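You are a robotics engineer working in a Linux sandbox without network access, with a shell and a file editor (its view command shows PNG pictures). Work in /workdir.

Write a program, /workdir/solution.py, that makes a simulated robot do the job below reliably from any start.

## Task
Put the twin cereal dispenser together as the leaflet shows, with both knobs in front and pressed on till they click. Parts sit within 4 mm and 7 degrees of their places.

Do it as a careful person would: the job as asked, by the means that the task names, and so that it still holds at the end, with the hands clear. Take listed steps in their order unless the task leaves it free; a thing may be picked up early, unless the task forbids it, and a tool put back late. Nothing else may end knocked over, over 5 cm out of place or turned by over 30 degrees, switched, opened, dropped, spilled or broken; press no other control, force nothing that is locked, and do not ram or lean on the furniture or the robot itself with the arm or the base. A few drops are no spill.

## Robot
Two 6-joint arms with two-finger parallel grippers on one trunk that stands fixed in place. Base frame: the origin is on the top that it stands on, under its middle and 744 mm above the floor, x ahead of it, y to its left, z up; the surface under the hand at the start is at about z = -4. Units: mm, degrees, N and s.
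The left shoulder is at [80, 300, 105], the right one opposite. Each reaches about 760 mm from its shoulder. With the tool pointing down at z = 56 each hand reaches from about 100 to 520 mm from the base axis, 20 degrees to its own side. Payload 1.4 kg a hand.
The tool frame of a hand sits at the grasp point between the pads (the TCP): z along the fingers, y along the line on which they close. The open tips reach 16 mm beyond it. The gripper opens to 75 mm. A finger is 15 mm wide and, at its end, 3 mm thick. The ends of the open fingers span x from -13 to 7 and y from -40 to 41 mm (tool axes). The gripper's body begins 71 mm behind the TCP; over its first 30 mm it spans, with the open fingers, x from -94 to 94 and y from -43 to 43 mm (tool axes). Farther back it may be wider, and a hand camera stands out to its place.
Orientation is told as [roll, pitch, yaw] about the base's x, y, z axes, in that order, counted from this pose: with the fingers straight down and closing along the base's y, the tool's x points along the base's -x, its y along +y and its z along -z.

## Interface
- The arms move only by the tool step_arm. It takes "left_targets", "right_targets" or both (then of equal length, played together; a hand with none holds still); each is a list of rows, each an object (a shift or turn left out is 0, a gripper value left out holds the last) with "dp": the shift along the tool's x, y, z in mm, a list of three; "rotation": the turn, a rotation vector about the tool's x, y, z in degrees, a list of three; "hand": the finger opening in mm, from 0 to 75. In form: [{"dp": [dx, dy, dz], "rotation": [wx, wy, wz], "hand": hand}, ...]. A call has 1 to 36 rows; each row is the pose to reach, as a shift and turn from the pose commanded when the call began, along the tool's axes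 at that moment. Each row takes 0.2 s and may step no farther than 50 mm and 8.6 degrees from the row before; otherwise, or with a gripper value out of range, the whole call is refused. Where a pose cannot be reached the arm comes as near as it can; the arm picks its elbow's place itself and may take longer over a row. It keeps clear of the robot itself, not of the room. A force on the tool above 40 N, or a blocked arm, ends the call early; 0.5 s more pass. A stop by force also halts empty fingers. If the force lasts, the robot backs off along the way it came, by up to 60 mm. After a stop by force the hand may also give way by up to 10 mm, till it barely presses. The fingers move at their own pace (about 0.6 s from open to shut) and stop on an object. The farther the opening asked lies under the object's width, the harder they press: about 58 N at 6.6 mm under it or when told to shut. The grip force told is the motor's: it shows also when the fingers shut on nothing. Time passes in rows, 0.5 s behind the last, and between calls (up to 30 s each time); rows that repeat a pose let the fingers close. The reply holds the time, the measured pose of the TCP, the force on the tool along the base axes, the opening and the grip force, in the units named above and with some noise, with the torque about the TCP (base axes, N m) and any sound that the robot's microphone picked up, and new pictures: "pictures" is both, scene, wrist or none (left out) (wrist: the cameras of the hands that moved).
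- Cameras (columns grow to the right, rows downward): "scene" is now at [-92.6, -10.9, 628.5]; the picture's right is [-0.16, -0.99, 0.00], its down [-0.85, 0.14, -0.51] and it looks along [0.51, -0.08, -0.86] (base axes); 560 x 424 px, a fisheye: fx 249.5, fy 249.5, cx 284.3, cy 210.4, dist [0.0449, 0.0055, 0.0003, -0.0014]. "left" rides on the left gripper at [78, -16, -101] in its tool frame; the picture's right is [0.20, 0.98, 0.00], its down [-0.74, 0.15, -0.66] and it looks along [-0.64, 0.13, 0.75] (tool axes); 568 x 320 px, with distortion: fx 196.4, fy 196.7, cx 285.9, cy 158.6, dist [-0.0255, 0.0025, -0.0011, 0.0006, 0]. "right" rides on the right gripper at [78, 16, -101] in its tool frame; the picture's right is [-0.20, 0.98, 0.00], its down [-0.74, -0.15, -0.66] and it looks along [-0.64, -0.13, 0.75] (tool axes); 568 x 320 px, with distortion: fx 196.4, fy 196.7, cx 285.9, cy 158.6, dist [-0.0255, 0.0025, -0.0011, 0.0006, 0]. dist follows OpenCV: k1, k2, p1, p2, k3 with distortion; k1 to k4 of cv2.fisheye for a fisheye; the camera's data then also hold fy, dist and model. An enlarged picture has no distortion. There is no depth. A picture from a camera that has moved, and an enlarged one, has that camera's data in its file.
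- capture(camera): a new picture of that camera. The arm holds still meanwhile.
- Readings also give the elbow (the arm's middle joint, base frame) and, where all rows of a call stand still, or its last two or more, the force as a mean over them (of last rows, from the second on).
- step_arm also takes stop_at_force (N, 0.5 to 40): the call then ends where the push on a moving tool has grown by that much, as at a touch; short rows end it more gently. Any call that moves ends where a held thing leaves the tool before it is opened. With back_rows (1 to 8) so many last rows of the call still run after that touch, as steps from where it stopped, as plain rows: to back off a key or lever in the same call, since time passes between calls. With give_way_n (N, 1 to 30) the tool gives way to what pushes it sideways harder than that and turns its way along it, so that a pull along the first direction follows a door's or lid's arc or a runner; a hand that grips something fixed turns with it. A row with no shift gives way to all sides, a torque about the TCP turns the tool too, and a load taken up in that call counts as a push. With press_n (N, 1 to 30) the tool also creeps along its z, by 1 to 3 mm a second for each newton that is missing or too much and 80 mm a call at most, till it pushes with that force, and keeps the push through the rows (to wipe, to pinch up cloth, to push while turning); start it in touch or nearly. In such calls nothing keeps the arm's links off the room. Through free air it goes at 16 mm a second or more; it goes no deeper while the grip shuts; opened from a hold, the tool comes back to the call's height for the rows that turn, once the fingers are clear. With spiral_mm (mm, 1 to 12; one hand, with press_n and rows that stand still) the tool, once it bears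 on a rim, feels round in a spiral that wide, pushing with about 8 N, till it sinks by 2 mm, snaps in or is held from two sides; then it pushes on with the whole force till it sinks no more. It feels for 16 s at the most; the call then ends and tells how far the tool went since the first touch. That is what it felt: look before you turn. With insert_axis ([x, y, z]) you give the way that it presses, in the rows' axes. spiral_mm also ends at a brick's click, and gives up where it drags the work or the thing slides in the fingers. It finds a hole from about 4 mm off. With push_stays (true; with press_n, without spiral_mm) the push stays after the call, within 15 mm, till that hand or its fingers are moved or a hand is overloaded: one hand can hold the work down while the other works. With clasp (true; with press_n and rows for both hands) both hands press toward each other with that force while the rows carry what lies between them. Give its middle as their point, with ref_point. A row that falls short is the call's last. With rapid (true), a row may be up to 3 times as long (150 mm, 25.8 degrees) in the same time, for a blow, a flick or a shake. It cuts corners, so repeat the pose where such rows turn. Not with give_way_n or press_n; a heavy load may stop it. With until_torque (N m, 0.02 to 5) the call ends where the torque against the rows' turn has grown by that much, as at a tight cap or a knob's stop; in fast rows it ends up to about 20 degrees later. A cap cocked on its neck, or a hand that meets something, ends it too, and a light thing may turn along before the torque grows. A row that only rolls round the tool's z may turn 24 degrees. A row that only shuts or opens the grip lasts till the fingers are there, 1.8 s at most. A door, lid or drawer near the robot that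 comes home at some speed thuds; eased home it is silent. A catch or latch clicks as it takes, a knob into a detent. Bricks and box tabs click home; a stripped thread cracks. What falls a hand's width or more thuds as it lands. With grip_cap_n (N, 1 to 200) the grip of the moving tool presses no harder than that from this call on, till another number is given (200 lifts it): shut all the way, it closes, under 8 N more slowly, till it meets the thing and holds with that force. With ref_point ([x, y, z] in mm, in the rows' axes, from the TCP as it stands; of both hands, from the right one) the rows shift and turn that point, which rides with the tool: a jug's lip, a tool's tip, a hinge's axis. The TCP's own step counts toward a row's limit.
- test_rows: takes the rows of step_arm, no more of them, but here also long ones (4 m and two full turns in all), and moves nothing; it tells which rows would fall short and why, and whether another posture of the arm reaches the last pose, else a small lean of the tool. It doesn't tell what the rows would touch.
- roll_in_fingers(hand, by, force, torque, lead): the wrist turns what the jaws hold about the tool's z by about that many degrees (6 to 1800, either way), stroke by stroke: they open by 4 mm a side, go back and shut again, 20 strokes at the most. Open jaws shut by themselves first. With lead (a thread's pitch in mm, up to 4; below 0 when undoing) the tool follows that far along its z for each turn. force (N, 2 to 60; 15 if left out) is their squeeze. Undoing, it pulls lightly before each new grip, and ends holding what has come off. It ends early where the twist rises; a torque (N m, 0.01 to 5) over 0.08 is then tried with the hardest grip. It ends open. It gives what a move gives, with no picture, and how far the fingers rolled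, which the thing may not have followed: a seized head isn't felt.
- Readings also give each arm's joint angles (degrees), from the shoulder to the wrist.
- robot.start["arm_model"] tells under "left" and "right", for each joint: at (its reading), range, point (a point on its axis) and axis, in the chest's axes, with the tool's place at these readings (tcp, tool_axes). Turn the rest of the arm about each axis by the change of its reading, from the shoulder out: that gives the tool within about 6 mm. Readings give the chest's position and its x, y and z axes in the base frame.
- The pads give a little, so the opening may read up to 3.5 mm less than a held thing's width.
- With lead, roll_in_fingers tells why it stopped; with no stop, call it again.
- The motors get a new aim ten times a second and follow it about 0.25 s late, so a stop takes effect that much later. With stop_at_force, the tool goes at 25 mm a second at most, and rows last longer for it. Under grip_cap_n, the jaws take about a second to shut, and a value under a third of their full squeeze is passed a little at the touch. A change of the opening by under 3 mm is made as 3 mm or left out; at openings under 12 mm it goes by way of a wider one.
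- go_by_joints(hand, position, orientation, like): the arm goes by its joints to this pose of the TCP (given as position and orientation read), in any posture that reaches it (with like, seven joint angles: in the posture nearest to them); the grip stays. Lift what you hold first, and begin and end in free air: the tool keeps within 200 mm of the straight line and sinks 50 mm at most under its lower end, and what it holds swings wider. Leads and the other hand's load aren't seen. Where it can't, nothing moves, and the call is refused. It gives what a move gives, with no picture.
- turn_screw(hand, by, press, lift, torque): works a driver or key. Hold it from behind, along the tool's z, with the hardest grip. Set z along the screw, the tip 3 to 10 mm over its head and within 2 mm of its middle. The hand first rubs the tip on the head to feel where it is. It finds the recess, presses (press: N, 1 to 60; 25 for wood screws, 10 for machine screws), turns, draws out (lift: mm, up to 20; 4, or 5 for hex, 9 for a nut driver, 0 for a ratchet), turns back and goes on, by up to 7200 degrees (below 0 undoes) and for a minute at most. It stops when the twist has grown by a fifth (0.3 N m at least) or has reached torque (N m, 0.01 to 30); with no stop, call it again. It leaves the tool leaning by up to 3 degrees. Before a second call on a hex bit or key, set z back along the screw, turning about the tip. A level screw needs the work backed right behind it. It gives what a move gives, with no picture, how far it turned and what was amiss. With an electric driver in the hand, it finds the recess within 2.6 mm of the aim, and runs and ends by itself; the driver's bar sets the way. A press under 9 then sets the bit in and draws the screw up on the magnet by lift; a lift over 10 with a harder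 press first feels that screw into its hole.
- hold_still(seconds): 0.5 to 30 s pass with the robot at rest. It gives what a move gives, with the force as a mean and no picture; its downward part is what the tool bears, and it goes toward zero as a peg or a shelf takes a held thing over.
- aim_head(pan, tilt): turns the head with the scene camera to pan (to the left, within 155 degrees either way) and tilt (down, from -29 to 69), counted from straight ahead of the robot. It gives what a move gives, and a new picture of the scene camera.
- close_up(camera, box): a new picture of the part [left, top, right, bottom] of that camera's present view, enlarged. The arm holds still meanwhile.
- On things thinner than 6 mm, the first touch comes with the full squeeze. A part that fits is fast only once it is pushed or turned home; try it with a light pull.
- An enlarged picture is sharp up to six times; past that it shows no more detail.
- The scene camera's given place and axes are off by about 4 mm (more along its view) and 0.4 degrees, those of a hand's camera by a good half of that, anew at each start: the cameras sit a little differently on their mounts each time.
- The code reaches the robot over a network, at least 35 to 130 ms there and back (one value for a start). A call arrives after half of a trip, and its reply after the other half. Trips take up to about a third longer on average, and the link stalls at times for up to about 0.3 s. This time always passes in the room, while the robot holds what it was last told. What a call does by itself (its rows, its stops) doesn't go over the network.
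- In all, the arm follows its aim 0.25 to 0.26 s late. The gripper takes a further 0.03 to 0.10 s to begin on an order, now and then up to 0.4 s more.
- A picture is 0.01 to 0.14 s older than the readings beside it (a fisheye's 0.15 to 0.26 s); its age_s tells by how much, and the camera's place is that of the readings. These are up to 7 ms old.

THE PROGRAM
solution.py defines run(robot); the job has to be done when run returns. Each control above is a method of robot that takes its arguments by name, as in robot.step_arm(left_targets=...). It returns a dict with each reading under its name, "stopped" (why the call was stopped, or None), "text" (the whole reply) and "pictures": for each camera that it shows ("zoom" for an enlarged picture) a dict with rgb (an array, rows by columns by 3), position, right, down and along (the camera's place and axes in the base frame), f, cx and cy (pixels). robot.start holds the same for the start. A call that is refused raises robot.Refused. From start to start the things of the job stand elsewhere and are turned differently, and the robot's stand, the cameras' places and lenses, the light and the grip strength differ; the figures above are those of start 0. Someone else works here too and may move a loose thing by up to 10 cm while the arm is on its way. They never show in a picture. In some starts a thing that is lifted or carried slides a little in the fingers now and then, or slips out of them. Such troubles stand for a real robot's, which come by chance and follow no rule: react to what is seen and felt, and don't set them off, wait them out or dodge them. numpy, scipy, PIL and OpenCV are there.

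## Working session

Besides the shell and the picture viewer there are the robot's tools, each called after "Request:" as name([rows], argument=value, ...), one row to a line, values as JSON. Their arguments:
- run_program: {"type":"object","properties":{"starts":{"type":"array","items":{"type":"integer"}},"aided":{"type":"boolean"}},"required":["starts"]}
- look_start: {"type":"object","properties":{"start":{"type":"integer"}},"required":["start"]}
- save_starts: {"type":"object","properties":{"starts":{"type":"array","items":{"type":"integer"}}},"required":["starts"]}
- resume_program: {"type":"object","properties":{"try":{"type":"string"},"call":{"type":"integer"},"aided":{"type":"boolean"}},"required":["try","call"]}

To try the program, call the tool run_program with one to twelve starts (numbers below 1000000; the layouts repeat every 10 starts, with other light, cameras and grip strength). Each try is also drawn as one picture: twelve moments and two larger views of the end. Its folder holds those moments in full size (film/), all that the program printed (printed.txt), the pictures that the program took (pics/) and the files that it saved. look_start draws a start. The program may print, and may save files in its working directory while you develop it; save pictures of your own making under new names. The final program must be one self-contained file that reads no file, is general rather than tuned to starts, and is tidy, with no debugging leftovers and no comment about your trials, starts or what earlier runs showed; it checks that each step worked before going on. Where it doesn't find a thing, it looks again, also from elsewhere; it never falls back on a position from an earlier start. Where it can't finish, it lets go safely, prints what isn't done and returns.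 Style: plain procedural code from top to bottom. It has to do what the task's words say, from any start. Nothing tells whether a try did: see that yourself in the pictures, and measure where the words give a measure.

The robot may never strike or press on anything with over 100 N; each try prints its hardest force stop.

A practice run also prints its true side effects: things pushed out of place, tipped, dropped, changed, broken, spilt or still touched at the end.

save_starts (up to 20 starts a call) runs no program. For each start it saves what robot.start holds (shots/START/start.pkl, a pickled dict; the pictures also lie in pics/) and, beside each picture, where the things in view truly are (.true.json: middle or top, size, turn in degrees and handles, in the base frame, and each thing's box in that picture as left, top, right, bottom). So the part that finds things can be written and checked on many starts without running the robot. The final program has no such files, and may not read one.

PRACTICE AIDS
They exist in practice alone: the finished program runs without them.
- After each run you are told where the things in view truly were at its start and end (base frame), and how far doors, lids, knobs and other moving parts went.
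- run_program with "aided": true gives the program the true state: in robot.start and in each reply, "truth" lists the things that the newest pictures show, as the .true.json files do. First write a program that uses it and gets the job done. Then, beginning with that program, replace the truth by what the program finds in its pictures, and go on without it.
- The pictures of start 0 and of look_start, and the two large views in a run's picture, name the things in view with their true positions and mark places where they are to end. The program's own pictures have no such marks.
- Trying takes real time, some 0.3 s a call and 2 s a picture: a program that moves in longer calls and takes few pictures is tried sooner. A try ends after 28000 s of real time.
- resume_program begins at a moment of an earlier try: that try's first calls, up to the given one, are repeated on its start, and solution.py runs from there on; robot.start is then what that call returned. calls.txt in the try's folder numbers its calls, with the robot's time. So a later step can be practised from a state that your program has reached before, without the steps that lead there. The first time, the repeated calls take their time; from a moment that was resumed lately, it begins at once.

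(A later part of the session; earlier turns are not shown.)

```bash
cd /workdir; cat src/a_geom.py src/b_shapes.py src/c_parts.py src/d_fit.py
```

```text
"""Assembles the twin cereal dispenser: chutes, wheels, knobs, hoppers, lids.

Parts are found and measured by fitting their shapes to the edges in the pictures. Each
part is picked up, lined up before its seat by sight, put in, and checked once it is let go.

Units are mm, degrees and N. A pose is a 4 x 4 matrix. Every part has x pointing
from the dispenser's front to its back and z up. A frame is a pose, relative to a
parent frame if it has one, with a shape. A posture is an arm's six true joint angles.
"""
import itertools
import re

import cv2
import numpy as np
from scipy.spatial import ConvexHull
from scipy.spatial.transform import Rotation

# ---------------------------------------------------------------- geometry

DOWN = np.diag([-1.0, 1.0, -1.0])
norm = np.linalg.norm


def rot(vector):
    return cv2.Rodrigues(np.radians(np.asarray(vector, float)))[0]


def rotvec(matrix):
    return Rotation.from_matrix(matrix[:3, :3]).as_rotvec(degrees=True)


def pose(position=(0, 0, 0), turn=(0, 0, 0)):
    result = np.eye(4)
    result[:3, :3] = turn if np.ndim(turn) == 2 else rot(turn)
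    result[:3, 3] = position
    return result


def inv(T):
    return pose(-T[:3, :3].T @ T[:3, 3], T[:3, :3].T)


def apply(T, points):
    return np.asarray(points, float) @ T[:3, :3].T + T[:3, 3]


def offset(A, B):
    """Shift and turn that lead from A to B, in A's axes."""
    D = inv(A) @ B
    return np.r_[D[:3, 3], rotvec(D)]


def moved(T, change):
    return T @ pose(change[:3], change[3:])


def tool_pose(position, heading=0.0, lean=0.0):
    """Fingers down, then leaned to point towards the heading."""
    return pose(position, rot([0, 0, heading]) @ rot([0, -lean, 0]) @ DOWN)


def bearing(vector):
    return np.degrees(np.arctan2(vector[1], vector[0]))


# ---------------------------------------------------------------- shapes

def box(xs, ys, zs):
    return np.array(list(itertools.product(xs, ys, zs)), float)


def ring(radius, level, count=24):
    """A circle about z."""
    a = np.arange(count) * 2 * np.pi / count
    return np.c_[radius * np.cos(a), radius * np.sin(a), np.full(count, level)]


def rounded_square(half, corner, level):
    arc = ring(corner, level, 16)[:5] + [half - corner, half - corner, 0]
    return np.vstack(around(arc, 4))


def around(points, count, axis=(0, 0, 1)):
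    return [points @ rot(np.multiply(axis, 360 * k / count)).T for k in range(count)]


def along_x(*rings):
    return np.vstack(rings)[:, [2, 0, 1]]


def depth_in(solids, points):
    """How deep the points lie in a union of convex solids; below zero outside."""
    return np.max([-(points @ s[:, :3].T + s[:, 3]).max(-1) for s in solids], axis=0)


def surface_points(bodies, spacing):
    """Points spread over the faces of convex bodies."""
    points = []
    for corners in bodies:
        for triangle in corners[ConvexHull(corners).simplices]:
            n = int(np.ceil(1.5 * norm(triangle - np.roll(triangle, 1, 0), axis=1).max() / spacing))
            points += [np.array([i, j, n - i - j]) @ triangle / n for i in range(n + 1) for j in range(n + 1 - i)]
    points = np.vstack(list(bodies) + points)
    return points[np.unique((points / spacing).round(), axis=0, return_index=True)[1]]


def edge_samples(a, b, n1, n2, spacing):
    """Rows of point, tangent and the two faces' normals along an edge."""
    length = norm(b - a)
    count = max(1, round(length / spacing)) if length > 1.5 else 0
    return [np.r_[a + (k + 0.5) / count * (b - a), (b - a) / length, n1, n2] for k in range(count)]


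def make_shape(bodies, spacing, clear=(), loops=()):
    """Convex bodies as planes, with samples along the edges of their union and along loops."""
    solids, samples = [], []
    for corners in bodies:
        hull = ConvexHull(corners)
        solids.append(np.unique(hull.equations.round(5), axis=0))
        for (face, k), other in np.ndenumerate(hull.neighbors):
            n1, n2 = hull.equations[[face, other], :3]
            if other > face and n1 @ n2 < 0.9995:
                samples += edge_samples(*corners[np.delete(hull.simplices[face], k)], n1, n2, spacing)
    point, tangent, n1, n2 = np.split(np.array(samples), 4, axis=1)
    circle = ring(0.25, 0, 24) @ rot([0, 0, 7])
    probes = point + circle[:, :1, None] * n1 + circle[:, 1:2, None] * np.cross(tangent, n1)
    filled = (depth_in(solids, probes) > 0).sum(0)
    shared = np.sum([depth_in([s], point) > -0.05 for s in solids], axis=0) > 1
    samples = list(itertools.compress(samples, ~shared | (filled < 11)))
    for loop in loops:
        for a, b in zip(loop, np.roll(loop, 1, 0)):
            samples += edge_samples(a, b, (0, 0, 1), (0, 0, -1), spacing)
    point, tangent, n1, n2 = np.split(np.array(samples), 4, axis=1)
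    return {'point': point, 'tangent': tangent, 'n1': n1, 'n2': n2, 'solids': solids, 'bodies': bodies,
            'spacing': spacing, 'corners': np.vstack(bodies), 'surface': surface_points(bodies, 4 + 2 * spacing),
            'opaque': [k for k in range(len(bodies)) if k not in clear]}

# ---------------------------------------------------------------- the parts

ROUND = ('wheel', 'knob')
SHELVES = (12.0, 113.0)
HOLES = ((-8.0, 64.5), (-8.0, -64.5))


def stand_bodies():
    (x, y), half, plate = HOLES[0], 24.4, (106, 113)
    bars = [box((x - half, x + half), ys, plate) for ys in ((-126, -y - half), (half - y, y - half), (y + half, 126))]
    return bars + [box((-50.6, x - half), (-126, 126), plate), box((x + half, 75), (-126, 126), plate),
                   box((63, 75), (-124.3, 124.3), (12, 106)), box((-80, 80), (-135, 135), (0, 12))]


def chute_bodies():
    outline = ((5.7, 18.5), (25.9, 18.5), (25.9, 62), (9, 62), (5.7, 55))
    cheek = np.array([[x, y, z] for x in (25.6, 29) for y, z in outline])
    half = [box((-29, 29), (25.9, 29), (18.5, 62)), box((25.6, 29), (-5.7, 5.7), (18.5, 40.2)),
            cheek, cheek * [1, -1, 1]]
    return [body for one in half for body in around(one, 2)] + around(box((-22.9, 20), (20, 22.9), (0, 18.5)), 4)


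def wheel_bodies():
    shaft = along_x(ring(3.6, -51.3), ring(5.05, -49.8), ring(5.05, 32.65))
    return around(box((-23.3, 23.3), (3, 22.8), (-1.4, 1.4)), 6, (1, 0, 0)) + [shaft]


def knob_bodies():
    angles = np.radians([-30, -10, 0, 10, 30])
    lobe = [[x, r * np.cos(a), r * np.sin(a)] for x, radius in ((-12, 17.2), (-10, 19.2), (12, 19.2))
            for a, r in zip(angles, radius - 1.85 * (1 - np.cos(6 * angles)))]
    return around(np.array(lobe + [[-12, -4, 0], [12, -4, 0]]), 6, (1, 0, 0))


def hopper_shape():
    """Clear walls, through which the throat and the coloured band at the top show."""
    funnel = np.vstack([rounded_square(55.3, 5.4, 149.8), rounded_square(55, 5.3, 49.6), rounded_square(32.4, 2, 12.3)])
    collar = np.vstack([rounded_square(32.4, 2, 0), rounded_square(32.4, 2, 12.3)])
    band = around(box((53, 54), (-50, 50), (141.5, 149.3)), 4)
    loops = [rounded_square(55.3, 5.4, 140.9), rounded_square(25.9, 5.4, 8.6)]
    return make_shape([funnel, collar] + band, 4, (0, 1), loops)


def lid_bodies():
    return [np.vstack([rounded_square(56, 6.8, 7), rounded_square(56, 6.8, 10), rounded_square(54, 4.8, 12)]),
            np.vstack([rounded_square(50, 4, 0), rounded_square(50, 4, 7)]),
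            np.vstack([ring(12.8, 12), ring(12.8, 31), ring(10.8, 33)])]


def resting_poses(kind, tilts):
    """The part upright and tilted in these ways, on the table and with its middle over the origin."""
    surfaces = [(SHAPES[kind]['surface'] @ rot(tilt).T, tilt) for tilt in [(0, 0, 0)] + tilts]
    return [pose([*-surface.mean(0)[:2], -surface[:, 2].min()], tilt) for surface, tilt in surfaces]


def turns(count, axis):
    return np.array([pose(turn=np.multiply(axis, 360 * k / count)) for k in range(count)])


SHAPES = {'stand': make_shape(stand_bodies(), 6), 'chute': make_shape(chute_bodies(), 3),
          'wheel': make_shape(wheel_bodies(), 3), 'hopper': hopper_shape(), 'lid': make_shape(lid_bodies(), 4),
          'knob': make_shape(knob_bodies(), 2, (), [along_x(ring(5.6, 12, 16))] * 2)}
TUMBLES = {'chute': [(0, 90, 0), (90, 0, 0), (180, 0, 0)], 'knob': [(0, 90, 0), (0, -90, 0)],
           'hopper': [(0, 90, 0), (180, 0, 0)], 'lid': [(180, 0, 0)]}
RESTS = {kind: resting_poses(kind, TUMBLES.get(kind, [])) for kind in SHAPES}
SYMMETRIES = {'stand': turns(1, (0, 0, 1)), 'chute': turns(2, (0, 0, 1)), 'wheel': turns(6, (1, 0, 0)),
              'knob': turns(6, (1, 0, 0)), 'hopper': turns(4, (0, 0, 1)), 'lid': turns(4, (0, 0, 1))}

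# ---------------------------------------------------------------- fitting shapes to pictures

def make_frame(T, parent=None, shape=None):
    return {'T': T, 'parent': parent, 'shape': shape}


def lineage(frame):
    return [] if frame is None else [frame] + lineage(frame['parent'])


def where(frame):
    return np.eye(4) if frame is None else where(frame['parent']) @ frame['T']


def attach(frame, parent):
    frame.update(T=inv(where(parent)) @ where(frame), parent=parent)


def told_pose(picture):
    axes = np.c_[picture['right'], picture['down'], picture['along']]
    return pose(picture['position'], Rotation.from_matrix(axes).as_matrix())


def make_view(picture, camera):
    """A picture with its camera's frame and its slopes of brightness and colour."""
    rgb = cv2.GaussianBlur(np.asarray(picture['rgb'], np.float32), (0, 0), 0.9)
    mixed = rgb @ np.float32([[0.33, 0.7, 0.35], [0.34, -0.7, 0.35], [0.33, 0, -0.7]])
    level = 8 * (cv2.GaussianBlur(mixed[..., 0], (0, 0), 6)[..., None] + 25)
    slopes = [cv2.Sobel(mixed, cv2.CV_32F, *order) / level for order in ((1, 0), (0, 1))]
    return dict(picture, camera=camera, smooth=rgb, slopes=slopes, size=np.array(rgb.shape[1::-1]))


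def project(view, points):
    """Pixels of points given in the world."""
    p = apply(inv(where(view['camera'])), points)
    xy = p[..., :2] / np.maximum(p[..., 2:], 1.0)
    r = np.maximum(norm(xy, axis=-1, keepdims=True), 1e-9)
    if view.get('model') == 'fisheye':
        a = np.arctan(r)
        xy = xy * a * np.polyval(list(view['dist'])[::-1] + [1], a * a) / r
    elif 'dist' in view:
        k1, k2, p1, p2, k3 = view['dist']
        r2, skew = np.minimum(r * r, 5), np.array([p2, p1])
        xy = xy * (np.polyval([k3, k2, k1, 1], r2) + 2 * (np.clip(xy, -3, 3) @ skew)[..., None]) + r2 * skew
    return xy * [view['f'], view.get('fy', view['f'])] + [view['cx'], view['cy']]


def in_picture(view, pixels, border=3):
    return ((pixels > border) & (pixels < view['size'] - 1 - border)).all(-1)


def hidden(frame, points, eye, grown):
    """Which points the frame's shape, grown by so much, hides from the eye."""
    back = inv(where(frame))
    points, eye = apply(back, points), apply(back, eye)
    result = np.zeros(len(points), bool)
    for solid in (frame['shape']['solids'][k] for k in frame['shape']['opaque']):
        start = points @ solid[:, :3].T + solid[:, 3] - grown
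        rate = (eye - points) @ solid[:, :3].T + 1e-9
        enters = np.where(rate < 0, -start / rate, 0).max(1, initial=0)
        leaves = np.where(rate > 0, -start / rate, 1).min(1, initial=1)
        result |= enters < leaves
    return result


def visible_edges(view, frame, blockers=()):
    """Edge samples in view: world points, pixels, outward normals, and which form an outline."""
    shape, T = frame['shape'], where(frame)
    eye = where(view['camera'])[:3, 3]
    sight = apply(inv(T), eye) - shape['point']
    front1, front2 = (shape['n1'] * sight).sum(1) > 0, (shape['n2'] * sight).sum(1) > 0
    sharp = (shape['n1'] * shape['n2']).sum(1) < 0.82
    chosen = np.flatnonzero((front1 != front2) | (front1 & sharp))
    points = apply(T, shape['point'][chosen])
    pixels = project(view, points)
    run = project(view, points + 0.1 * shape['tangent'][chosen] @ T[:3, :3].T) - pixels
    length = norm(run, axis=1) + 1e-9
    normals = run[:, ::-1] * [1, -1] / length[:, None]
    outward = project(view, points + 0.1 * (shape['n1'] + shape['n2'])[chosen] @ T[:3, :3].T) - pixels
    normals *= np.where((outward * normals).sum(1) < 0, -1, 1)[:, None]
    keep = in_picture(view, pixels) & (length > 0.03 * view['f'] / norm(points - eye, axis=1))
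    keep &= ~hidden(frame, points, eye, -0.2)
    for other in blockers:
        if other is not frame:
            keep[keep] = ~hidden(other, points[keep], eye, other['shape'].get('grown', -0.2))
    return points[keep], pixels[keep], normals[keep], (front1 != front2)[chosen][keep]


def sample(image, pixels):
    pixels = pixels.astype(np.float32)
    return cv2.remap(image, pixels[..., 0], pixels[..., 1], cv2.INTER_LINEAR)


def edges_nearby(view, pixels, normals, reach, count=5):
    """Offsets and strengths of the clearest edges that cross each normal."""
    steps = np.arange(-reach, reach + 1)
    line = pixels[:, None] + steps[:, None] * normals[:, None]
    tangents = normals[:, ::-1] * [1, -1]
    gx, gy = (np.mean([sample(slope, line + s * tangents[:, None]) for s in (-2, 0, 2)], axis=0)
              for slope in view['slopes'])
    nx, ny = normals.T[..., None, None]
    across, lengthwise = norm(gx * nx + gy * ny, axis=2), norm(gx * ny - gy * nx, axis=2)
    before, here, after = across[:, :-2], across[:, 1:-1], across[:, 2:]
    bend = np.maximum(2 * here - before - after, 1e-9)
    power = np.clip(np.minimum(here - 1.5 * lengthwise[:, 1:-1], 4 * bend), 0, None)
    power = power * ((here > before) & (here >= after))
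    best = np.argsort(-power, axis=1)[:, :count]
    power = np.take_along_axis(power, best, 1)
    places = np.take_along_axis(steps[1:-1] + np.clip((after - before) / (2 * bend), -1, 1), best, 1)
    return places, 0.7 * power ** 2 / (power ** 2 + 0.012 ** 2) + 0.3 * power / (power + 0.06)


def pixel_rates(view, frame, points, pixels, free):
    """How the pixels move with each free coordinate, per unit of its spread."""
    per_mm = np.stack([(project(view, points + 0.01 * axis) - pixels) * 100 for axis in np.eye(3)], axis=2)
    columns = []
    for loose, spread in free:
        sign = sum(f is loose for f in lineage(frame)) - sum(f is loose for f in lineage(view['camera']))
        T = where(loose)
        shifts = np.broadcast_to(T[:3, :3], (len(points), 3, 3))
        turns = np.radians(np.cross(T[:3, :3].T, (points - T[:3, 3])[:, None])).transpose(0, 2, 1)
        columns.append(sign * per_mm @ np.concatenate([shifts, turns], axis=2) @ spread)
    return np.concatenate(columns, axis=2)


def precision(view, points):
    """How many pixels an edge at each point may be off, through the picture and through the shape."""
    return np.hypot(0.5, 0.3 * view['f'] / apply(inv(where(view['camera'])), points)[:, 2:])


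def gather_edges(views, frames, free, blockers, width):
    """For all samples: rates, offsets and strengths of edges nearby, in units of their precision."""
    rows = []
    for view, (index, frame) in itertools.product(views, enumerate(frames)):
        points, pixels, normals, outline = visible_edges(view, frame, blockers)
        if len(points) < 4:
            continue
        rates = np.einsum('na,nak->nk', normals, pixel_rates(view, frame, points, pixels, free))
        unit = precision(view, points)
        reach = np.percentile(width * norm(rates, axis=1) + 4 * unit[:, 0], 80)
        places, strength = edges_nearby(view, pixels, normals, int(np.clip(reach, 5, 70)))
        weight = np.where(outline, 1.0, 0.6) * frame['shape']['spacing'] / 12
        rows.append((rates / unit, places / unit, strength, weight, np.full(len(points), index)))
    return [np.concatenate(column) for column in zip(*rows)]


def settle_on_edges(edges, here, guesses, blur):
    """Draws each guess to the edges near it, ever more sharply; gives the best one."""
    rates, places, strength, weight, _ = edges
    for sigma in np.r_[np.geomspace(max(blur, 1.2), 1.2, 9), 1.2, 1.2]:
        shift = (guesses - here) @ rates.T
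        match = strength * np.exp(-0.5 * ((places - shift[..., None]) / sigma) ** 2)
        share = match ** 2 / (0.03 + (match ** 2).sum(2, keepdims=True)) * (weight[:, None] * 1.2 / sigma)
        stiffness = (rates.T * share.sum(2)[:, None]) @ rates
        pull = (share * places).sum(2) @ rates + stiffness @ here
        stiffness += np.eye(len(here))
        guesses = np.linalg.solve(stiffness, pull[..., None])[..., 0]
    best = np.argmax(3 * match.max(2) @ weight - 0.5 * (guesses ** 2).sum(1))
    return guesses[best], match[best].max(1), stiffness[best]


def fit(views, frames, free, blockers=(), tries=40):
    """Moves the free frames, each within its spread, till the shapes' edges lie on the pictures'.

    Gives the share of each shape's visible edges that were found, and each free frame's covariance.
    """
    free = [(frame, np.diag(spread) if np.ndim(spread) == 1 else spread) for frame, spread in free]
    origins = [frame['T'] for frame, _ in free]
    here = np.zeros(6 * len(free))
    for width, count in ((2.5, tries), (0.6, tries // 3), (0.0, 0)) if tries else ((0.0, 0),):
        edges = gather_edges(views, frames, free, blockers, width)
        if not edges:
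            return np.zeros(len(frames)), [spread @ spread.T for _, spread in free]
        guesses = here + 0.4 * width * np.random.default_rng(count).normal(size=(count + 1, len(here)))
        guesses[0] = here
        blur = 0.2 * width * np.median(norm(edges[0], axis=1))
        here, match, stiffness = settle_on_edges(edges, here, guesses, blur)
        for (frame, spread), origin, change in zip(free, origins, here.reshape(-1, 6)):
            frame['T'] = moved(origin, spread @ change)
    weight, index = edges[3:]
    found = np.bincount(index, weight * match, len(frames)) / (np.bincount(index, weight, len(frames)) + 0.5)
    left = np.linalg.inv(stiffness).reshape(len(free), 6, len(free), 6)
    return found, [spread @ left[k, :, k] @ spread.T for k, (_, spread) in enumerate(free)]
```

```bash
cd /workdir; cat src/e_arm.py src/f_robot.py src/g_find.py
```

```text
# ---------------------------------------------------------------- the arms

BASE = {'left': np.array([60.0, 300.0, 105.0]), 'right': np.array([60.0, -300.0, 105.0])}
OTHER = {'left': 'right', 'right': 'left'}
JOINT_AXES = (2, 1, 1, 1, 0, 2)
LINKS = np.array([[20, 0, 0], [0, 0, 264], [-60, 0, 245], [0, 0, 74], [0, 0, 0], [44, 0, 166.4]])
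LIMITS = np.array([[-140, 140], [-88, 118], [14, 175], [-88, 88], [-88, 88], [-118, 118]], float)
MASSES = np.triu(np.ones((6, 7))) * [0, 0, 1.2, 1.0, 0, 0.5, 0.5]


def link_poses(side, angles):
    """Poses of the six links, each at its joint, and of the tool; angles may be a batch."""
    angles = np.radians(angles)
    T, poses = pose(BASE[side]), []
    for k, axis in enumerate(JOINT_AXES):
        i, j = (axis + 1) % 3, (axis + 2) % 3
        turn = np.tile(np.eye(4), angles.shape[:-1] + (1, 1))
        turn[..., i, i] = turn[..., j, j] = np.cos(angles[..., k])
        turn[..., j, i], turn[..., i, j] = np.sin(angles[..., k]), -np.sin(angles[..., k])
        poses.append(T @ turn)
        T = poses[-1] @ pose(LINKS[k])
    return np.stack(poses + [T], axis=-3)


def forward(side, angles):
    return link_poses(side, angles)[..., 6, :, :]


def joint_axes(links):
    return np.stack([links[..., k, :3, axis] for k, axis in enumerate(JOINT_AXES)], axis=-2)


def joints_for(side, T):
    """Joint angles for a tool pose or a batch of them; beyond reach the elbow leaves its range."""
    R = T[..., :3, :3]
    wrist = T[..., :3, 3] - R @ LINKS[5] - BASE[side]
    heading = np.arctan2(wrist[..., 1], wrist[..., 0])
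    c, s = np.cos(heading)[..., None], np.sin(heading)[..., None]
    ahead, aside = c * R[..., 0, :] + s * R[..., 1, :], c * R[..., 1, :] - s * R[..., 0, :]
    pitch = np.arctan2(ahead[..., 2], R[..., 2, 2]) % (2 * np.pi)
    out = norm(wrist[..., :2], axis=-1) - LINKS[0, 0] - LINKS[3, 2] * np.sin(pitch)
    up = wrist[..., 2] - LINKS[3, 2] * np.cos(pitch)
    upper, fore = norm(LINKS[1]), norm(LINKS[2])
    bend = np.arccos(np.clip((out ** 2 + up ** 2 - upper ** 2 - fore ** 2) / (2 * upper * fore), -1, 1))
    shoulder = np.arctan2(out, up) - np.arctan2(fore * np.sin(bend), upper + fore * np.cos(bend))
    elbow = bend - np.arctan2(LINKS[2, 0], LINKS[2, 2])
    return np.degrees(np.stack([heading, shoulder, elbow, pitch - shoulder - elbow,
                                -np.arcsin(np.clip(aside[..., 2], -1, 1)),
                                np.arctan2(aside[..., 0], aside[..., 1])], axis=-1))


def joint_room(angles):
    """Degrees left to the nearest joint limit; a straight elbow and a wrist over the base count as limits."""
    room = np.minimum(angles - LIMITS[:, 0], LIMITS[:, 1] - angles).min(-1)
    pitches = np.radians(np.cumsum(angles[..., 1:4], axis=-1))
    wrist_ahead = LINKS[0, 0] + np.sin(pitches) @ LINKS[1:4, 2] + np.cos(pitches) @ LINKS[1:4, 0]
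    return np.min([room, (angles[..., 2] - 22) / 3, (wrist_ahead - 50) / 3], axis=0)


def joint_errors(side, errors, angles):
    """How far the joints truly are from these motor angles, through their zeros and the weight on them."""
    links = link_poses(side, angles)
    origins = links[..., :3, 3]
    levers = MASSES @ origins - MASSES.sum(1)[:, None] * origins[..., :6, :]
    moments = np.cross(levers, joint_axes(links))[..., 2] / [1, 1000, 600, 150, 80, 30]
    return errors[3:9] + errors[9:15] * moments


def true_pose(side, errors, angles):
    """The tool's pose for motor angles, given errors of base, joint zeros, joint flex and tool."""
    return pose(errors[:3]) @ moved(forward(side, angles + joint_errors(side, errors, angles)), errors[15:])


def motor_angles(arm, postures):
    """What the motors read when the arm truly has these postures."""
    side, errors = arm['side'], arm['errors']
    joints = joints_for(side, pose(-errors[:3]) @ forward(side, postures) @ inv(pose(errors[15:18], errors[18:])))
    return joints - joint_errors(side, errors, joints - joint_errors(side, errors, joints))


def finger_shape(sign):
    levels = [box(xs, ys, (z,)) for xs, ys, z in (
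        ((-6.1, 5.4), (0, 2.8), 14.5), ((-26.8, 6.8), (0, 6.45), -12.6), ((-53, 6.8), (2.1, 18.7), -42),
        ((-94, 8), (3, 29), -60), ((-94, 8), (3, 29), -73))]
    bodies = [np.vstack(part) * [1, sign, 1] for part in (levels[:2], levels[1:3], levels[2:])]
    return dict(make_shape(bodies, 2), grown=1.0)


def palm_shape(side):
    camera = box((-11, 11), (-13, 13), (-11, 11)) @ rot([0, 40, 0]) + [88, -18 if side == 'left' else 18, -108]
    bodies = [np.vstack([camera, [-15, 0, -120]]), box((-95, 10), (-49, 49), (-96, -72)),
              box((-95, -74), (-17, 17), (-121, -96)), np.vstack([ring(32, -96, 8), ring(32, -205, 8)]) - [44, 0, 0]]
    return dict(make_shape(bodies, 6, clear=(0,)), grown=3.0)


def link_shapes():
    motor = np.vstack([ring(34, -36, 12), ring(34, 36, 12)])[:, [0, 2, 1]]
    bodies = [[np.vstack([ring(38, -105, 12), ring(38, -30, 12)]), motor + LINKS[0]],
              [np.vstack([motor, motor + LINKS[1]])],
              [box((-90, 33), (-40, 40), (-33, 33)), box((-90, -30), (-35, 35), (0, 275))],
              [box((-32, 32), (-35, 35), (-30, 60)), box((-110, -20), (-33, 33), (40, 110))]]
    return [dict(make_shape(link, 10), grown=8.0) for link in bodies]

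# ---------------------------------------------------------------- readings and pictures

# How large the errors of true_pose may be, and how much they may change from one posture to another.
ERROR_SPREAD = np.r_[15, 15, 15, 1.2, 1.2, 1.8, 3, 2, 3, [1.0] * 6, 1.5, 1.5, 1.5, 0.3, 0.3, 0.3]
ERROR_DRIFT = np.r_[0.7, 0.7, 0.7, [0.25] * 6, [0.0] * 6, 0.3, 0.3, 0.3, 0.05, 0.05, 0.05]
TIP_ERROR = 7.0
SEEN = 0.3


class Setback(Exception):
    """A step did not work out, and may be tried again."""


class Failure(Exception):
    """The job cannot be finished."""


def make_arm(side):
    hand = make_frame(np.eye(4), None, palm_shape(side))
    return {'side': side, 'hand': hand, 'fingers': [make_frame(np.eye(4), hand, finger_shape(s)) for s in (1, -1)],
            'links': [make_frame(np.eye(4), None, shape) for shape in link_shapes()],
            'errors': np.zeros(len(ERROR_SPREAD)), 'doubt': np.diag(ERROR_SPREAD ** 2), 'looked_at': np.zeros(6),
            'sag': np.zeros(6), 'adrift': True, 'load': None}


def make_thing(kind, T, parent=None):
    return dict(make_frame(T, parent, SHAPES[kind]), kind=kind)


def make_job(robot):
    """All that is known about the robot and the things, as it stands at the start."""
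    trunk = box((-100, 45), (-45, 45), (0, 700))
    plates = [box((18, 100), (y - 108, y + 108), (0, 5)) for _, y, _ in BASE.values()]
    job = {'robot': robot, 'arms': {side: make_arm(side) for side in BASE},
           'stand': make_thing('stand', np.eye(4)), 'things': [], 'walls': [],
           'fixtures': [make_frame(np.eye(4), None, make_shape([body], 50)) for body in [trunk] + plates],
           'cameras': {}, 'heard': '', 'tried': [], 'doubtful': [], 'dropped': [], 'dice': np.random.default_rng(1)}
    take_readings(job, robot.start)
    for name, picture in robot.start['pictures'].items():
        camera = make_frame(told_pose(picture))
        if name in BASE:
            attach(camera, job['arms'][name]['hand'])
        job['cameras'][name] = make_view(picture, camera)
    for arm in job['arms'].values():
        spread, reading = hand_spread(arm), np.diag([1, 1, 1, 0, 0, 0]) / TIP_ERROR ** 2
        learn_errors(arm, np.linalg.inv(np.linalg.inv(spread @ spread.T) + reading))
        arm['command'] = arm['angles']
    return job


def place_arm(arm):
    """Puts an arm's frames where its readings and its known errors say they are."""
    arm['hand']['T'] = true_pose(arm['side'], arm['errors'], arm['angles'])
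    arm['posture'] = joints_for(arm['side'], arm['hand']['T'])
    for finger, sign in zip(arm['fingers'], (1, -1)):
        finger['T'] = pose([0, sign * arm['gap'] / 2, 0])
    for link, T in zip(arm['links'], link_poses(arm['side'], arm['posture'])):
        link['T'] = T


def take_readings(job, reply):
    for side, arm in job['arms'].items():
        if side + '_position' in reply:
            turn = Rotation.from_euler('xyz', reply[side + '_orientation'], degrees=True).as_matrix() @ DOWN
            arm.update(angles=joints_for(side, pose(reply[side + '_position'], turn)),
                       gap=reply[side + '_finger_gap'], force=np.array(reply[side + '_wrist_force']))
            place_arm(arm)


def call(job, control, **arguments):
    reply = getattr(job['robot'], control)(**arguments)
    take_readings(job, reply)
    job['heard'] += str(reply.get('heard', ''))
    return reply


def limbs(arm):
    return arm['links'] + [arm['hand']] + arm['fingers']


def everything(job):
    return job['things'] + [frame for arm in job['arms'].values() for frame in limbs(arm)]


def middle(frame):
    return apply(where(frame), frame['shape']['surface'].mean(0))


def extent(frame, margin):
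    """Corners of a box round a frame's shape, in the world."""
    corners = frame['shape']['corners']
    return apply(where(frame), box(*zip(corners.min(0) - margin, corners.max(0) + margin)))


def take_view(job, name, points=None):
    """A new picture of a camera, enlarged round the points where these are given and in view."""
    wide = job['cameras'][name]
    if points is not None:
        pixels = np.clip(project(wide, points), 0, wide['size'])
        if np.ptp(pixels, axis=0).min() > 12 and np.ptp(pixels, axis=0).max() < 280:
            reply = call(job, 'close_up', camera=name, box=np.r_[pixels.min(0), pixels.max(0)].tolist())
            return make_view(reply['pictures']['zoom'], wide['camera'])
    return make_view(call(job, 'capture', camera=name)['pictures'][name], wide['camera'])


def hand_spread(arm):
    """How far the hand may be from where the arm's errors, as known so far, put it."""
    way = min(1.0, 0.03 + norm(arm['angles'] - arm['looked_at']) / 25)
    arm.update(doubt=arm['doubt'] + way * np.diag(ERROR_DRIFT ** 2), looked_at=arm['angles'])
    nudged = [true_pose(arm['side'], arm['errors'] + 0.01 * unit, arm['angles']) for unit in np.eye(len(ERROR_SPREAD))]
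    arm['rates'] = np.array([offset(arm['hand']['T'], T) * 100 for T in nudged]).T
    return np.linalg.cholesky(arm['rates'] @ arm['doubt'] @ arm['rates'].T)


def learn_errors(arm, covariance):
    """A Kalman step that takes the hand's pose as seen over into the arm's errors."""
    expected = arm['rates'] @ arm['doubt'] @ arm['rates'].T
    gain = arm['doubt'] @ arm['rates'].T @ np.linalg.inv(expected)
    for _ in range(3):
        arm['errors'] += gain @ offset(true_pose(arm['side'], arm['errors'], arm['angles']), arm['hand']['T'])
    arm['doubt'] -= gain @ (expected - covariance) @ gain.T


def measure(job, views, subjects, tries=90, enough=SEEN):
    """Fits the subjects, each (thing, spread), and the hands that took the views.

    Tells whether the first subject was seen; if it was not, nothing is changed.
    """
    arms = [arm for arm in job['arms'].values() if any(view['camera']['parent'] is arm['hand'] for view in views)]
    free = [(arm['hand'], hand_spread(arm)) for arm in arms] + subjects
    before = [frame['T'] for frame, _ in free]
    things = [subjects[0][0]] + [thing for thing in job['things'] if thing is not subjects[0][0]]
    found, covariances = fit(views, things, free, everything(job), tries)
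    if found[0] < enough:
        for (frame, _), T in zip(free, before):
            frame['T'] = T
        return False
    for arm, covariance in zip(arms, covariances):
        learn_errors(arm, covariance)
        place_arm(arm)
    return True

# ---------------------------------------------------------------- finding things

TABLE_X, TABLE_Y = (40, 660), (-500, 740)
FLAT_TOPPED = ('stand', 'lid')
RECOGNISED, CERTAIN = 0.35, 0.5


def cells_of(view, points):
    """Row and column of the pixel that each point falls on, or of the nearest border pixel."""
    pixels = np.clip(project(view, points) + 0.5, 0, view['size'] - 1).astype(int)
    return pixels[..., 1], pixels[..., 0]


def uncovered(view, frames):
    """Mask of the picture without its border and without what the frames' shapes cover."""
    mask = np.zeros(view['size'][::-1], np.uint8)
    mask[2:-2, 2:-2] = 1
    for frame in frames:
        for body in frame['shape']['bodies']:
            corners = apply(where(frame), body)
            if apply(inv(where(view['camera'])), corners)[:, 2].min() > 20:
                cv2.fillConvexPoly(mask, cv2.convexHull(project(view, corners).astype(np.int32)), 0)
    return cv2.erode(mask, np.ones((5, 5))) > 0


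def has_colour_of(view, kind):
    """Mask of the pixels whose colour, compared with the table's, may be that of this kind."""
    spots = box(range(140, 500, 15), range(-380, 620, 15), (0,))
    table = np.median(view['smooth'][cells_of(view, spots[in_picture(view, project(view, spots))])], axis=0)
    red, green, blue = ((view['smooth'] + 4) / (table + 4)).transpose(2, 0, 1)
    if kind == 'table':
        return (red > 0.5) & (abs(green / red - 0.95) < 0.17) & (blue < 1.3 * red)
    if kind == 'wheel':
        return (green < 0.6 * red) & (red > 0.2)
    return green < 0.5 if kind in ('chute', 'lid') else green > 0.3


def edge_maps(view, reach):
    """For 16 directions: how much more of an edge there is near each pixel than in other directions."""
    gx, gy = view['slopes']
    maps = []
    for angle in np.arange(16) * np.pi / 16:
        c, s = np.cos(angle), np.sin(angle)
        power = np.clip(norm(gx * c + gy * s, axis=2) - 2.5 * norm(gx * s - gy * c, axis=2), 0, None)
        near = cv2.dilate(power ** 2 / (power ** 2 + 0.012 ** 2), np.ones((2 * reach + 1,) * 2))
        maps.append(cv2.GaussianBlur(near, (0, 0), 0.5 * reach))
    return np.array(maps) - np.mean(maps, axis=0)


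def period(kind, rest):
    """After how many degrees of turning on the table a part looks the same again."""
    return 360 / sum(np.allclose((rest @ turn)[2], rest[2], atol=0.01) for turn in SYMMETRIES[kind])


def on_table(T, shift, turn, rise=0):
    """The spread of a thing that slides and turns on the table, in its own axes."""
    return np.kron(np.eye(2), T[:3, :3].T) @ np.diag([shift, shift, rise, 0, 0, turn])


def inside(frames, points, depth=0):
    """Which points lie deeper than this in one of the frames' shapes."""
    depths = [depth_in(frame['shape']['solids'], apply(inv(where(frame)), points)) for frame in frames]
    return np.max(depths, axis=0) > depth


def likely_spots(job, view, kind, rest):
    """Tries a kind's outline, in one way of resting, all over the table or the flat tops; gives scores and spots."""
    probe = make_frame(rest, None, SHAPES[kind])
    surface = apply(rest, probe['shape']['surface'])
    radius = max(33.0, norm(surface[:, :2], axis=1).max())
    level, step = round(surface[:, 2].min()), radius / 11
    spots = box(np.arange(*TABLE_X, step), np.arange(*TABLE_Y, step), (0,))
    free = uncovered(view, [frame for frame in everything(job) if not level or frame.get('kind') not in FLAT_TOPPED])
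    coloured = free & has_colour_of(view, kind)
    if level:
        tops = [thing for thing in job['things'] if thing['kind'] in FLAT_TOPPED]
        spots = spots[inside(tops, spots + [0, 0, level - 4])]
    spots = spots[~inside(job['fixtures'], spots + [0, 0, 100], radius / 2)]
    spots = spots[in_picture(view, project(view, spots + surface.mean(0)))]
    if len(spots) < 20:
        return []
    scale = view['f'] / norm(spots.mean(0) - where(view['camera'])[:3, 3])
    maps = free * edge_maps(view, max(1, round(0.6 * step * scale)))
    cells = cells_of(view, spots[:, None] + surface[::len(surface) // 40])
    shown = np.maximum(free[cells].mean(1), 0.6)
    spots = spots[(coloured[cells].mean(1) > 0.35 * shown) & (maps.max(0)[cells].mean(1) > 0.18 * shown)]
    if not level:
        beside = cells_of(view, spots[:, None] + ring(radius + 14, 8, 16))
        bare = free & has_colour_of(view, 'table')
        spots = spots[bare[beside].sum(1) > (0.6 if kind == 'knob' else 0.3) * free[beside].sum(1)]
    patch = np.unique(spots // (20 * step), axis=0, return_inverse=True)[1].ravel()
    results = []
    for group in (spots[patch == k] for k in np.unique(patch)):
        for heading in np.arange(0, period(kind, rest), 15 if kind == 'knob' else 7.5):
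            probe['T'] = pose(group.mean(0), [0, 0, heading]) @ rest
            points, _, normals, _ = visible_edges(view, probe)
            if len(points) >= 30:
                few = np.linspace(0, len(points) - 1, 100).astype(int)
                bins = np.round(bearing(normals[few].T) * 16 / 180).astype(int) % 16
                scores = maps[(bins, *cells_of(view, points[few] + (group - group.mean(0))[:, None]))].mean(1)
                results.append((scores.max(), pose(group[scores.argmax()], [0, 0, heading])))
    return sorted(results, key=lambda result: -result[0])


def likeness(job, view, thing):
    """The share of a thing's edges that the view shows, averaged so that all sides of it have to show.

    Hoppers and knobs have many faint edges and get an allowance, a knob as far as it glints.
    """
    points, pixels, normals, outline = visible_edges(view, thing, everything(job))
    kind, surface = thing['kind'], thing['shape']['surface']
    if len(points) < 4 or (kind != 'stand' and inside([job['stand']], apply(where(thing), surface), 4).any()):
        return 0.0
    unit = precision(view, points)
    places, strength = edges_nearby(view, pixels, normals, max(5, int(4 * unit.mean())))
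    match = (strength * np.exp(-0.5 * (places / unit / 1.2) ** 2)).max(1)
    weights = np.where(outline, 1.0, 0.6) * np.clip(ring(1, 0, 12)[:, :2] @ normals.T, 0, None) ** 4
    within = view['smooth'][cells_of(view, apply(where(thing), 0.7 * surface))].mean(1)
    glint = np.mean(abs(within - np.median(within))) / (within.mean() + 25)
    if_hidden, allowance = {'knob': (0.12, min(1.4 * glint, 0.09)), 'hopper': (0.22, 0.06)}.get(kind, (0.28, 0))
    sides = (weights @ match + 2.5 * if_hidden) / (weights.sum(1) + 2.5)
    return np.exp(np.log(sides + 0.05).mean()) - 0.05 + allowance


def best_fit(job, view, thing, poses, *spread):
    """Fits a thing from each pose, a round part also end for end; leaves it at its best likeness, and gives that."""
    results, tries = [], 150 if thing['kind'] == 'stand' else 40
    for T in poses:
        thing['T'] = T
        for turn in turns(2 if thing['kind'] in ROUND else 1, (0, 0, 1)):
            thing['T'] = thing['T'] @ turn
            fit([view], [thing], [(thing, on_table(thing['T'], *spread))], everything(job), tries)
            results.append((likeness(job, view, thing), thing['T']))
    share, thing['T'] = max(results, key=lambda result: result[0])
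    return share


def is_apart(thing, others, distance):
    return all(norm(middle(other) - middle(thing)) > distance for other in others)


def candidates(job, views, kind, rests, levels):
    """What may be things of a kind in the views, the likeliest first, each with the spot that it rests on."""
    size, results = np.ptp(SHAPES[kind]['corners'], axis=0)[:2].max(), []
    for view, rest, level in itertools.product(views, rests, levels):
        tried, raised = [], pose([0, 0, level]) @ rest
        for score, spot in likely_spots(job, view, kind, raised):
            is_new = all(norm(spot[:3, 3] - other[:3, 3]) > min(size / 3, 28) for other in tried)
            if is_new and len(tried) < (2 if level else 5):
                tried.append(spot)
                thing = make_thing(kind, spot @ raised)
                share = best_fit(job, view, thing, [thing['T']], 2 + size / 50, 4)
                thing['doubt'] = 0.08 * sum(norm(middle(thing) - point) < 15 for point in job['doubtful'])
                results.append((score + share - thing['doubt'], thing, thing['T'] @ inv(rest)))
    return [result[1:] for result in sorted(results, key=lambda result: -result[0])]


def search(job, views, name, kind, count, rests, levels=(0,)):
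    """Up to so many things of a kind that the views show, each checked in an enlarged picture."""
    apart, checked, found = np.ptp(SHAPES[kind]['corners'], axis=0)[:2].max() / 2 + 15, [], []
    for thing, spot in candidates(job, views, kind, rests, levels):
        certain = [other for other in checked if other['share'] > CERTAIN]
        if len(certain) >= count or len(checked) >= 8:
            break
        if is_apart(thing, job['things'] + certain, apart) and is_apart(thing, checked, 6):
            thing['view'] = take_view(job, name, extent(thing, 12))
            poses = [spot @ pose(turn=[0, 0, heading]) @ rest for rest in rests
                     for heading in np.arange(0, period(kind, rest), 30 if kind == 'knob' else 90)]
            spread = (7, 2, 8) if kind == 'stand' else (4, 6)
            thing['share'] = best_fit(job, thing['view'], thing, poses, *spread) - thing['doubt']
            checked.append(thing)
    for thing in sorted(checked, key=lambda thing: -thing['share']):
        if thing['share'] > RECOGNISED and is_apart(thing, found, apart):
            found.append(thing)
    return found[:count]


def survey(job):
    """Enlarged pictures of the table's right, middle and left from the head."""
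    return [take_view(job, 'scene', box((110, 560), (y - 210, y + 210), (0, 100))) for y in (-240, 110, 470)]


def clearest_line(job, views, T, offsets, span):
    """Of the lines along a pose's y at these offsets along its x: the best edge's strength and offset."""
    points = apply(T, box(offsets, np.linspace(*span, 60), (0,))).reshape(len(offsets), 60, 3)
    strength = 0
    for view in views:
        pixels = project(view, points)
        run = np.gradient(pixels, axis=1)
        run /= norm(run, axis=2, keepdims=True) + 1e-9
        gx, gy = (sample(slope, pixels) for slope in view['slopes'])
        across = norm(gx * run[..., 1:] - gy * run[..., :1], axis=2)
        power = np.clip(across - 3 * norm(gx * run[..., :1] + gy * run[..., 1:], axis=2), 0, None)
        ahead = (points - view['position']) @ view['along'] > 0.5 * norm(points - view['position'], axis=2)
        shown = ahead & view['free'][cells_of(view, points)]
        strength = strength + (shown * power ** 2 / (power ** 2 + 0.03 ** 2)).sum(1)
    return strength.max(), offsets[strength.argmax()]


def table_outline(job, views):
    """The table's heading as a pose, and in its axes the near, right and left edge."""
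    views = [dict(view, free=uncovered(view, everything(job))) for view in views]
    behind, beside = np.arange(-250, 0, 2), np.arange(420, 1100, 2)
    (_, near), heading = max((clearest_line(job, views, pose(turn=[0, 0, heading]), behind, (-450, 600)), heading)
                             for heading in np.arange(-30, 30, 0.4))
    right, left = (clearest_line(job, views, pose(turn=[0, 0, heading + 90]), sign * beside, (-near - 500, -near))[1]
                   for sign in (-1, 1))
    return pose(turn=[0, 0, heading]), near, right, left
```

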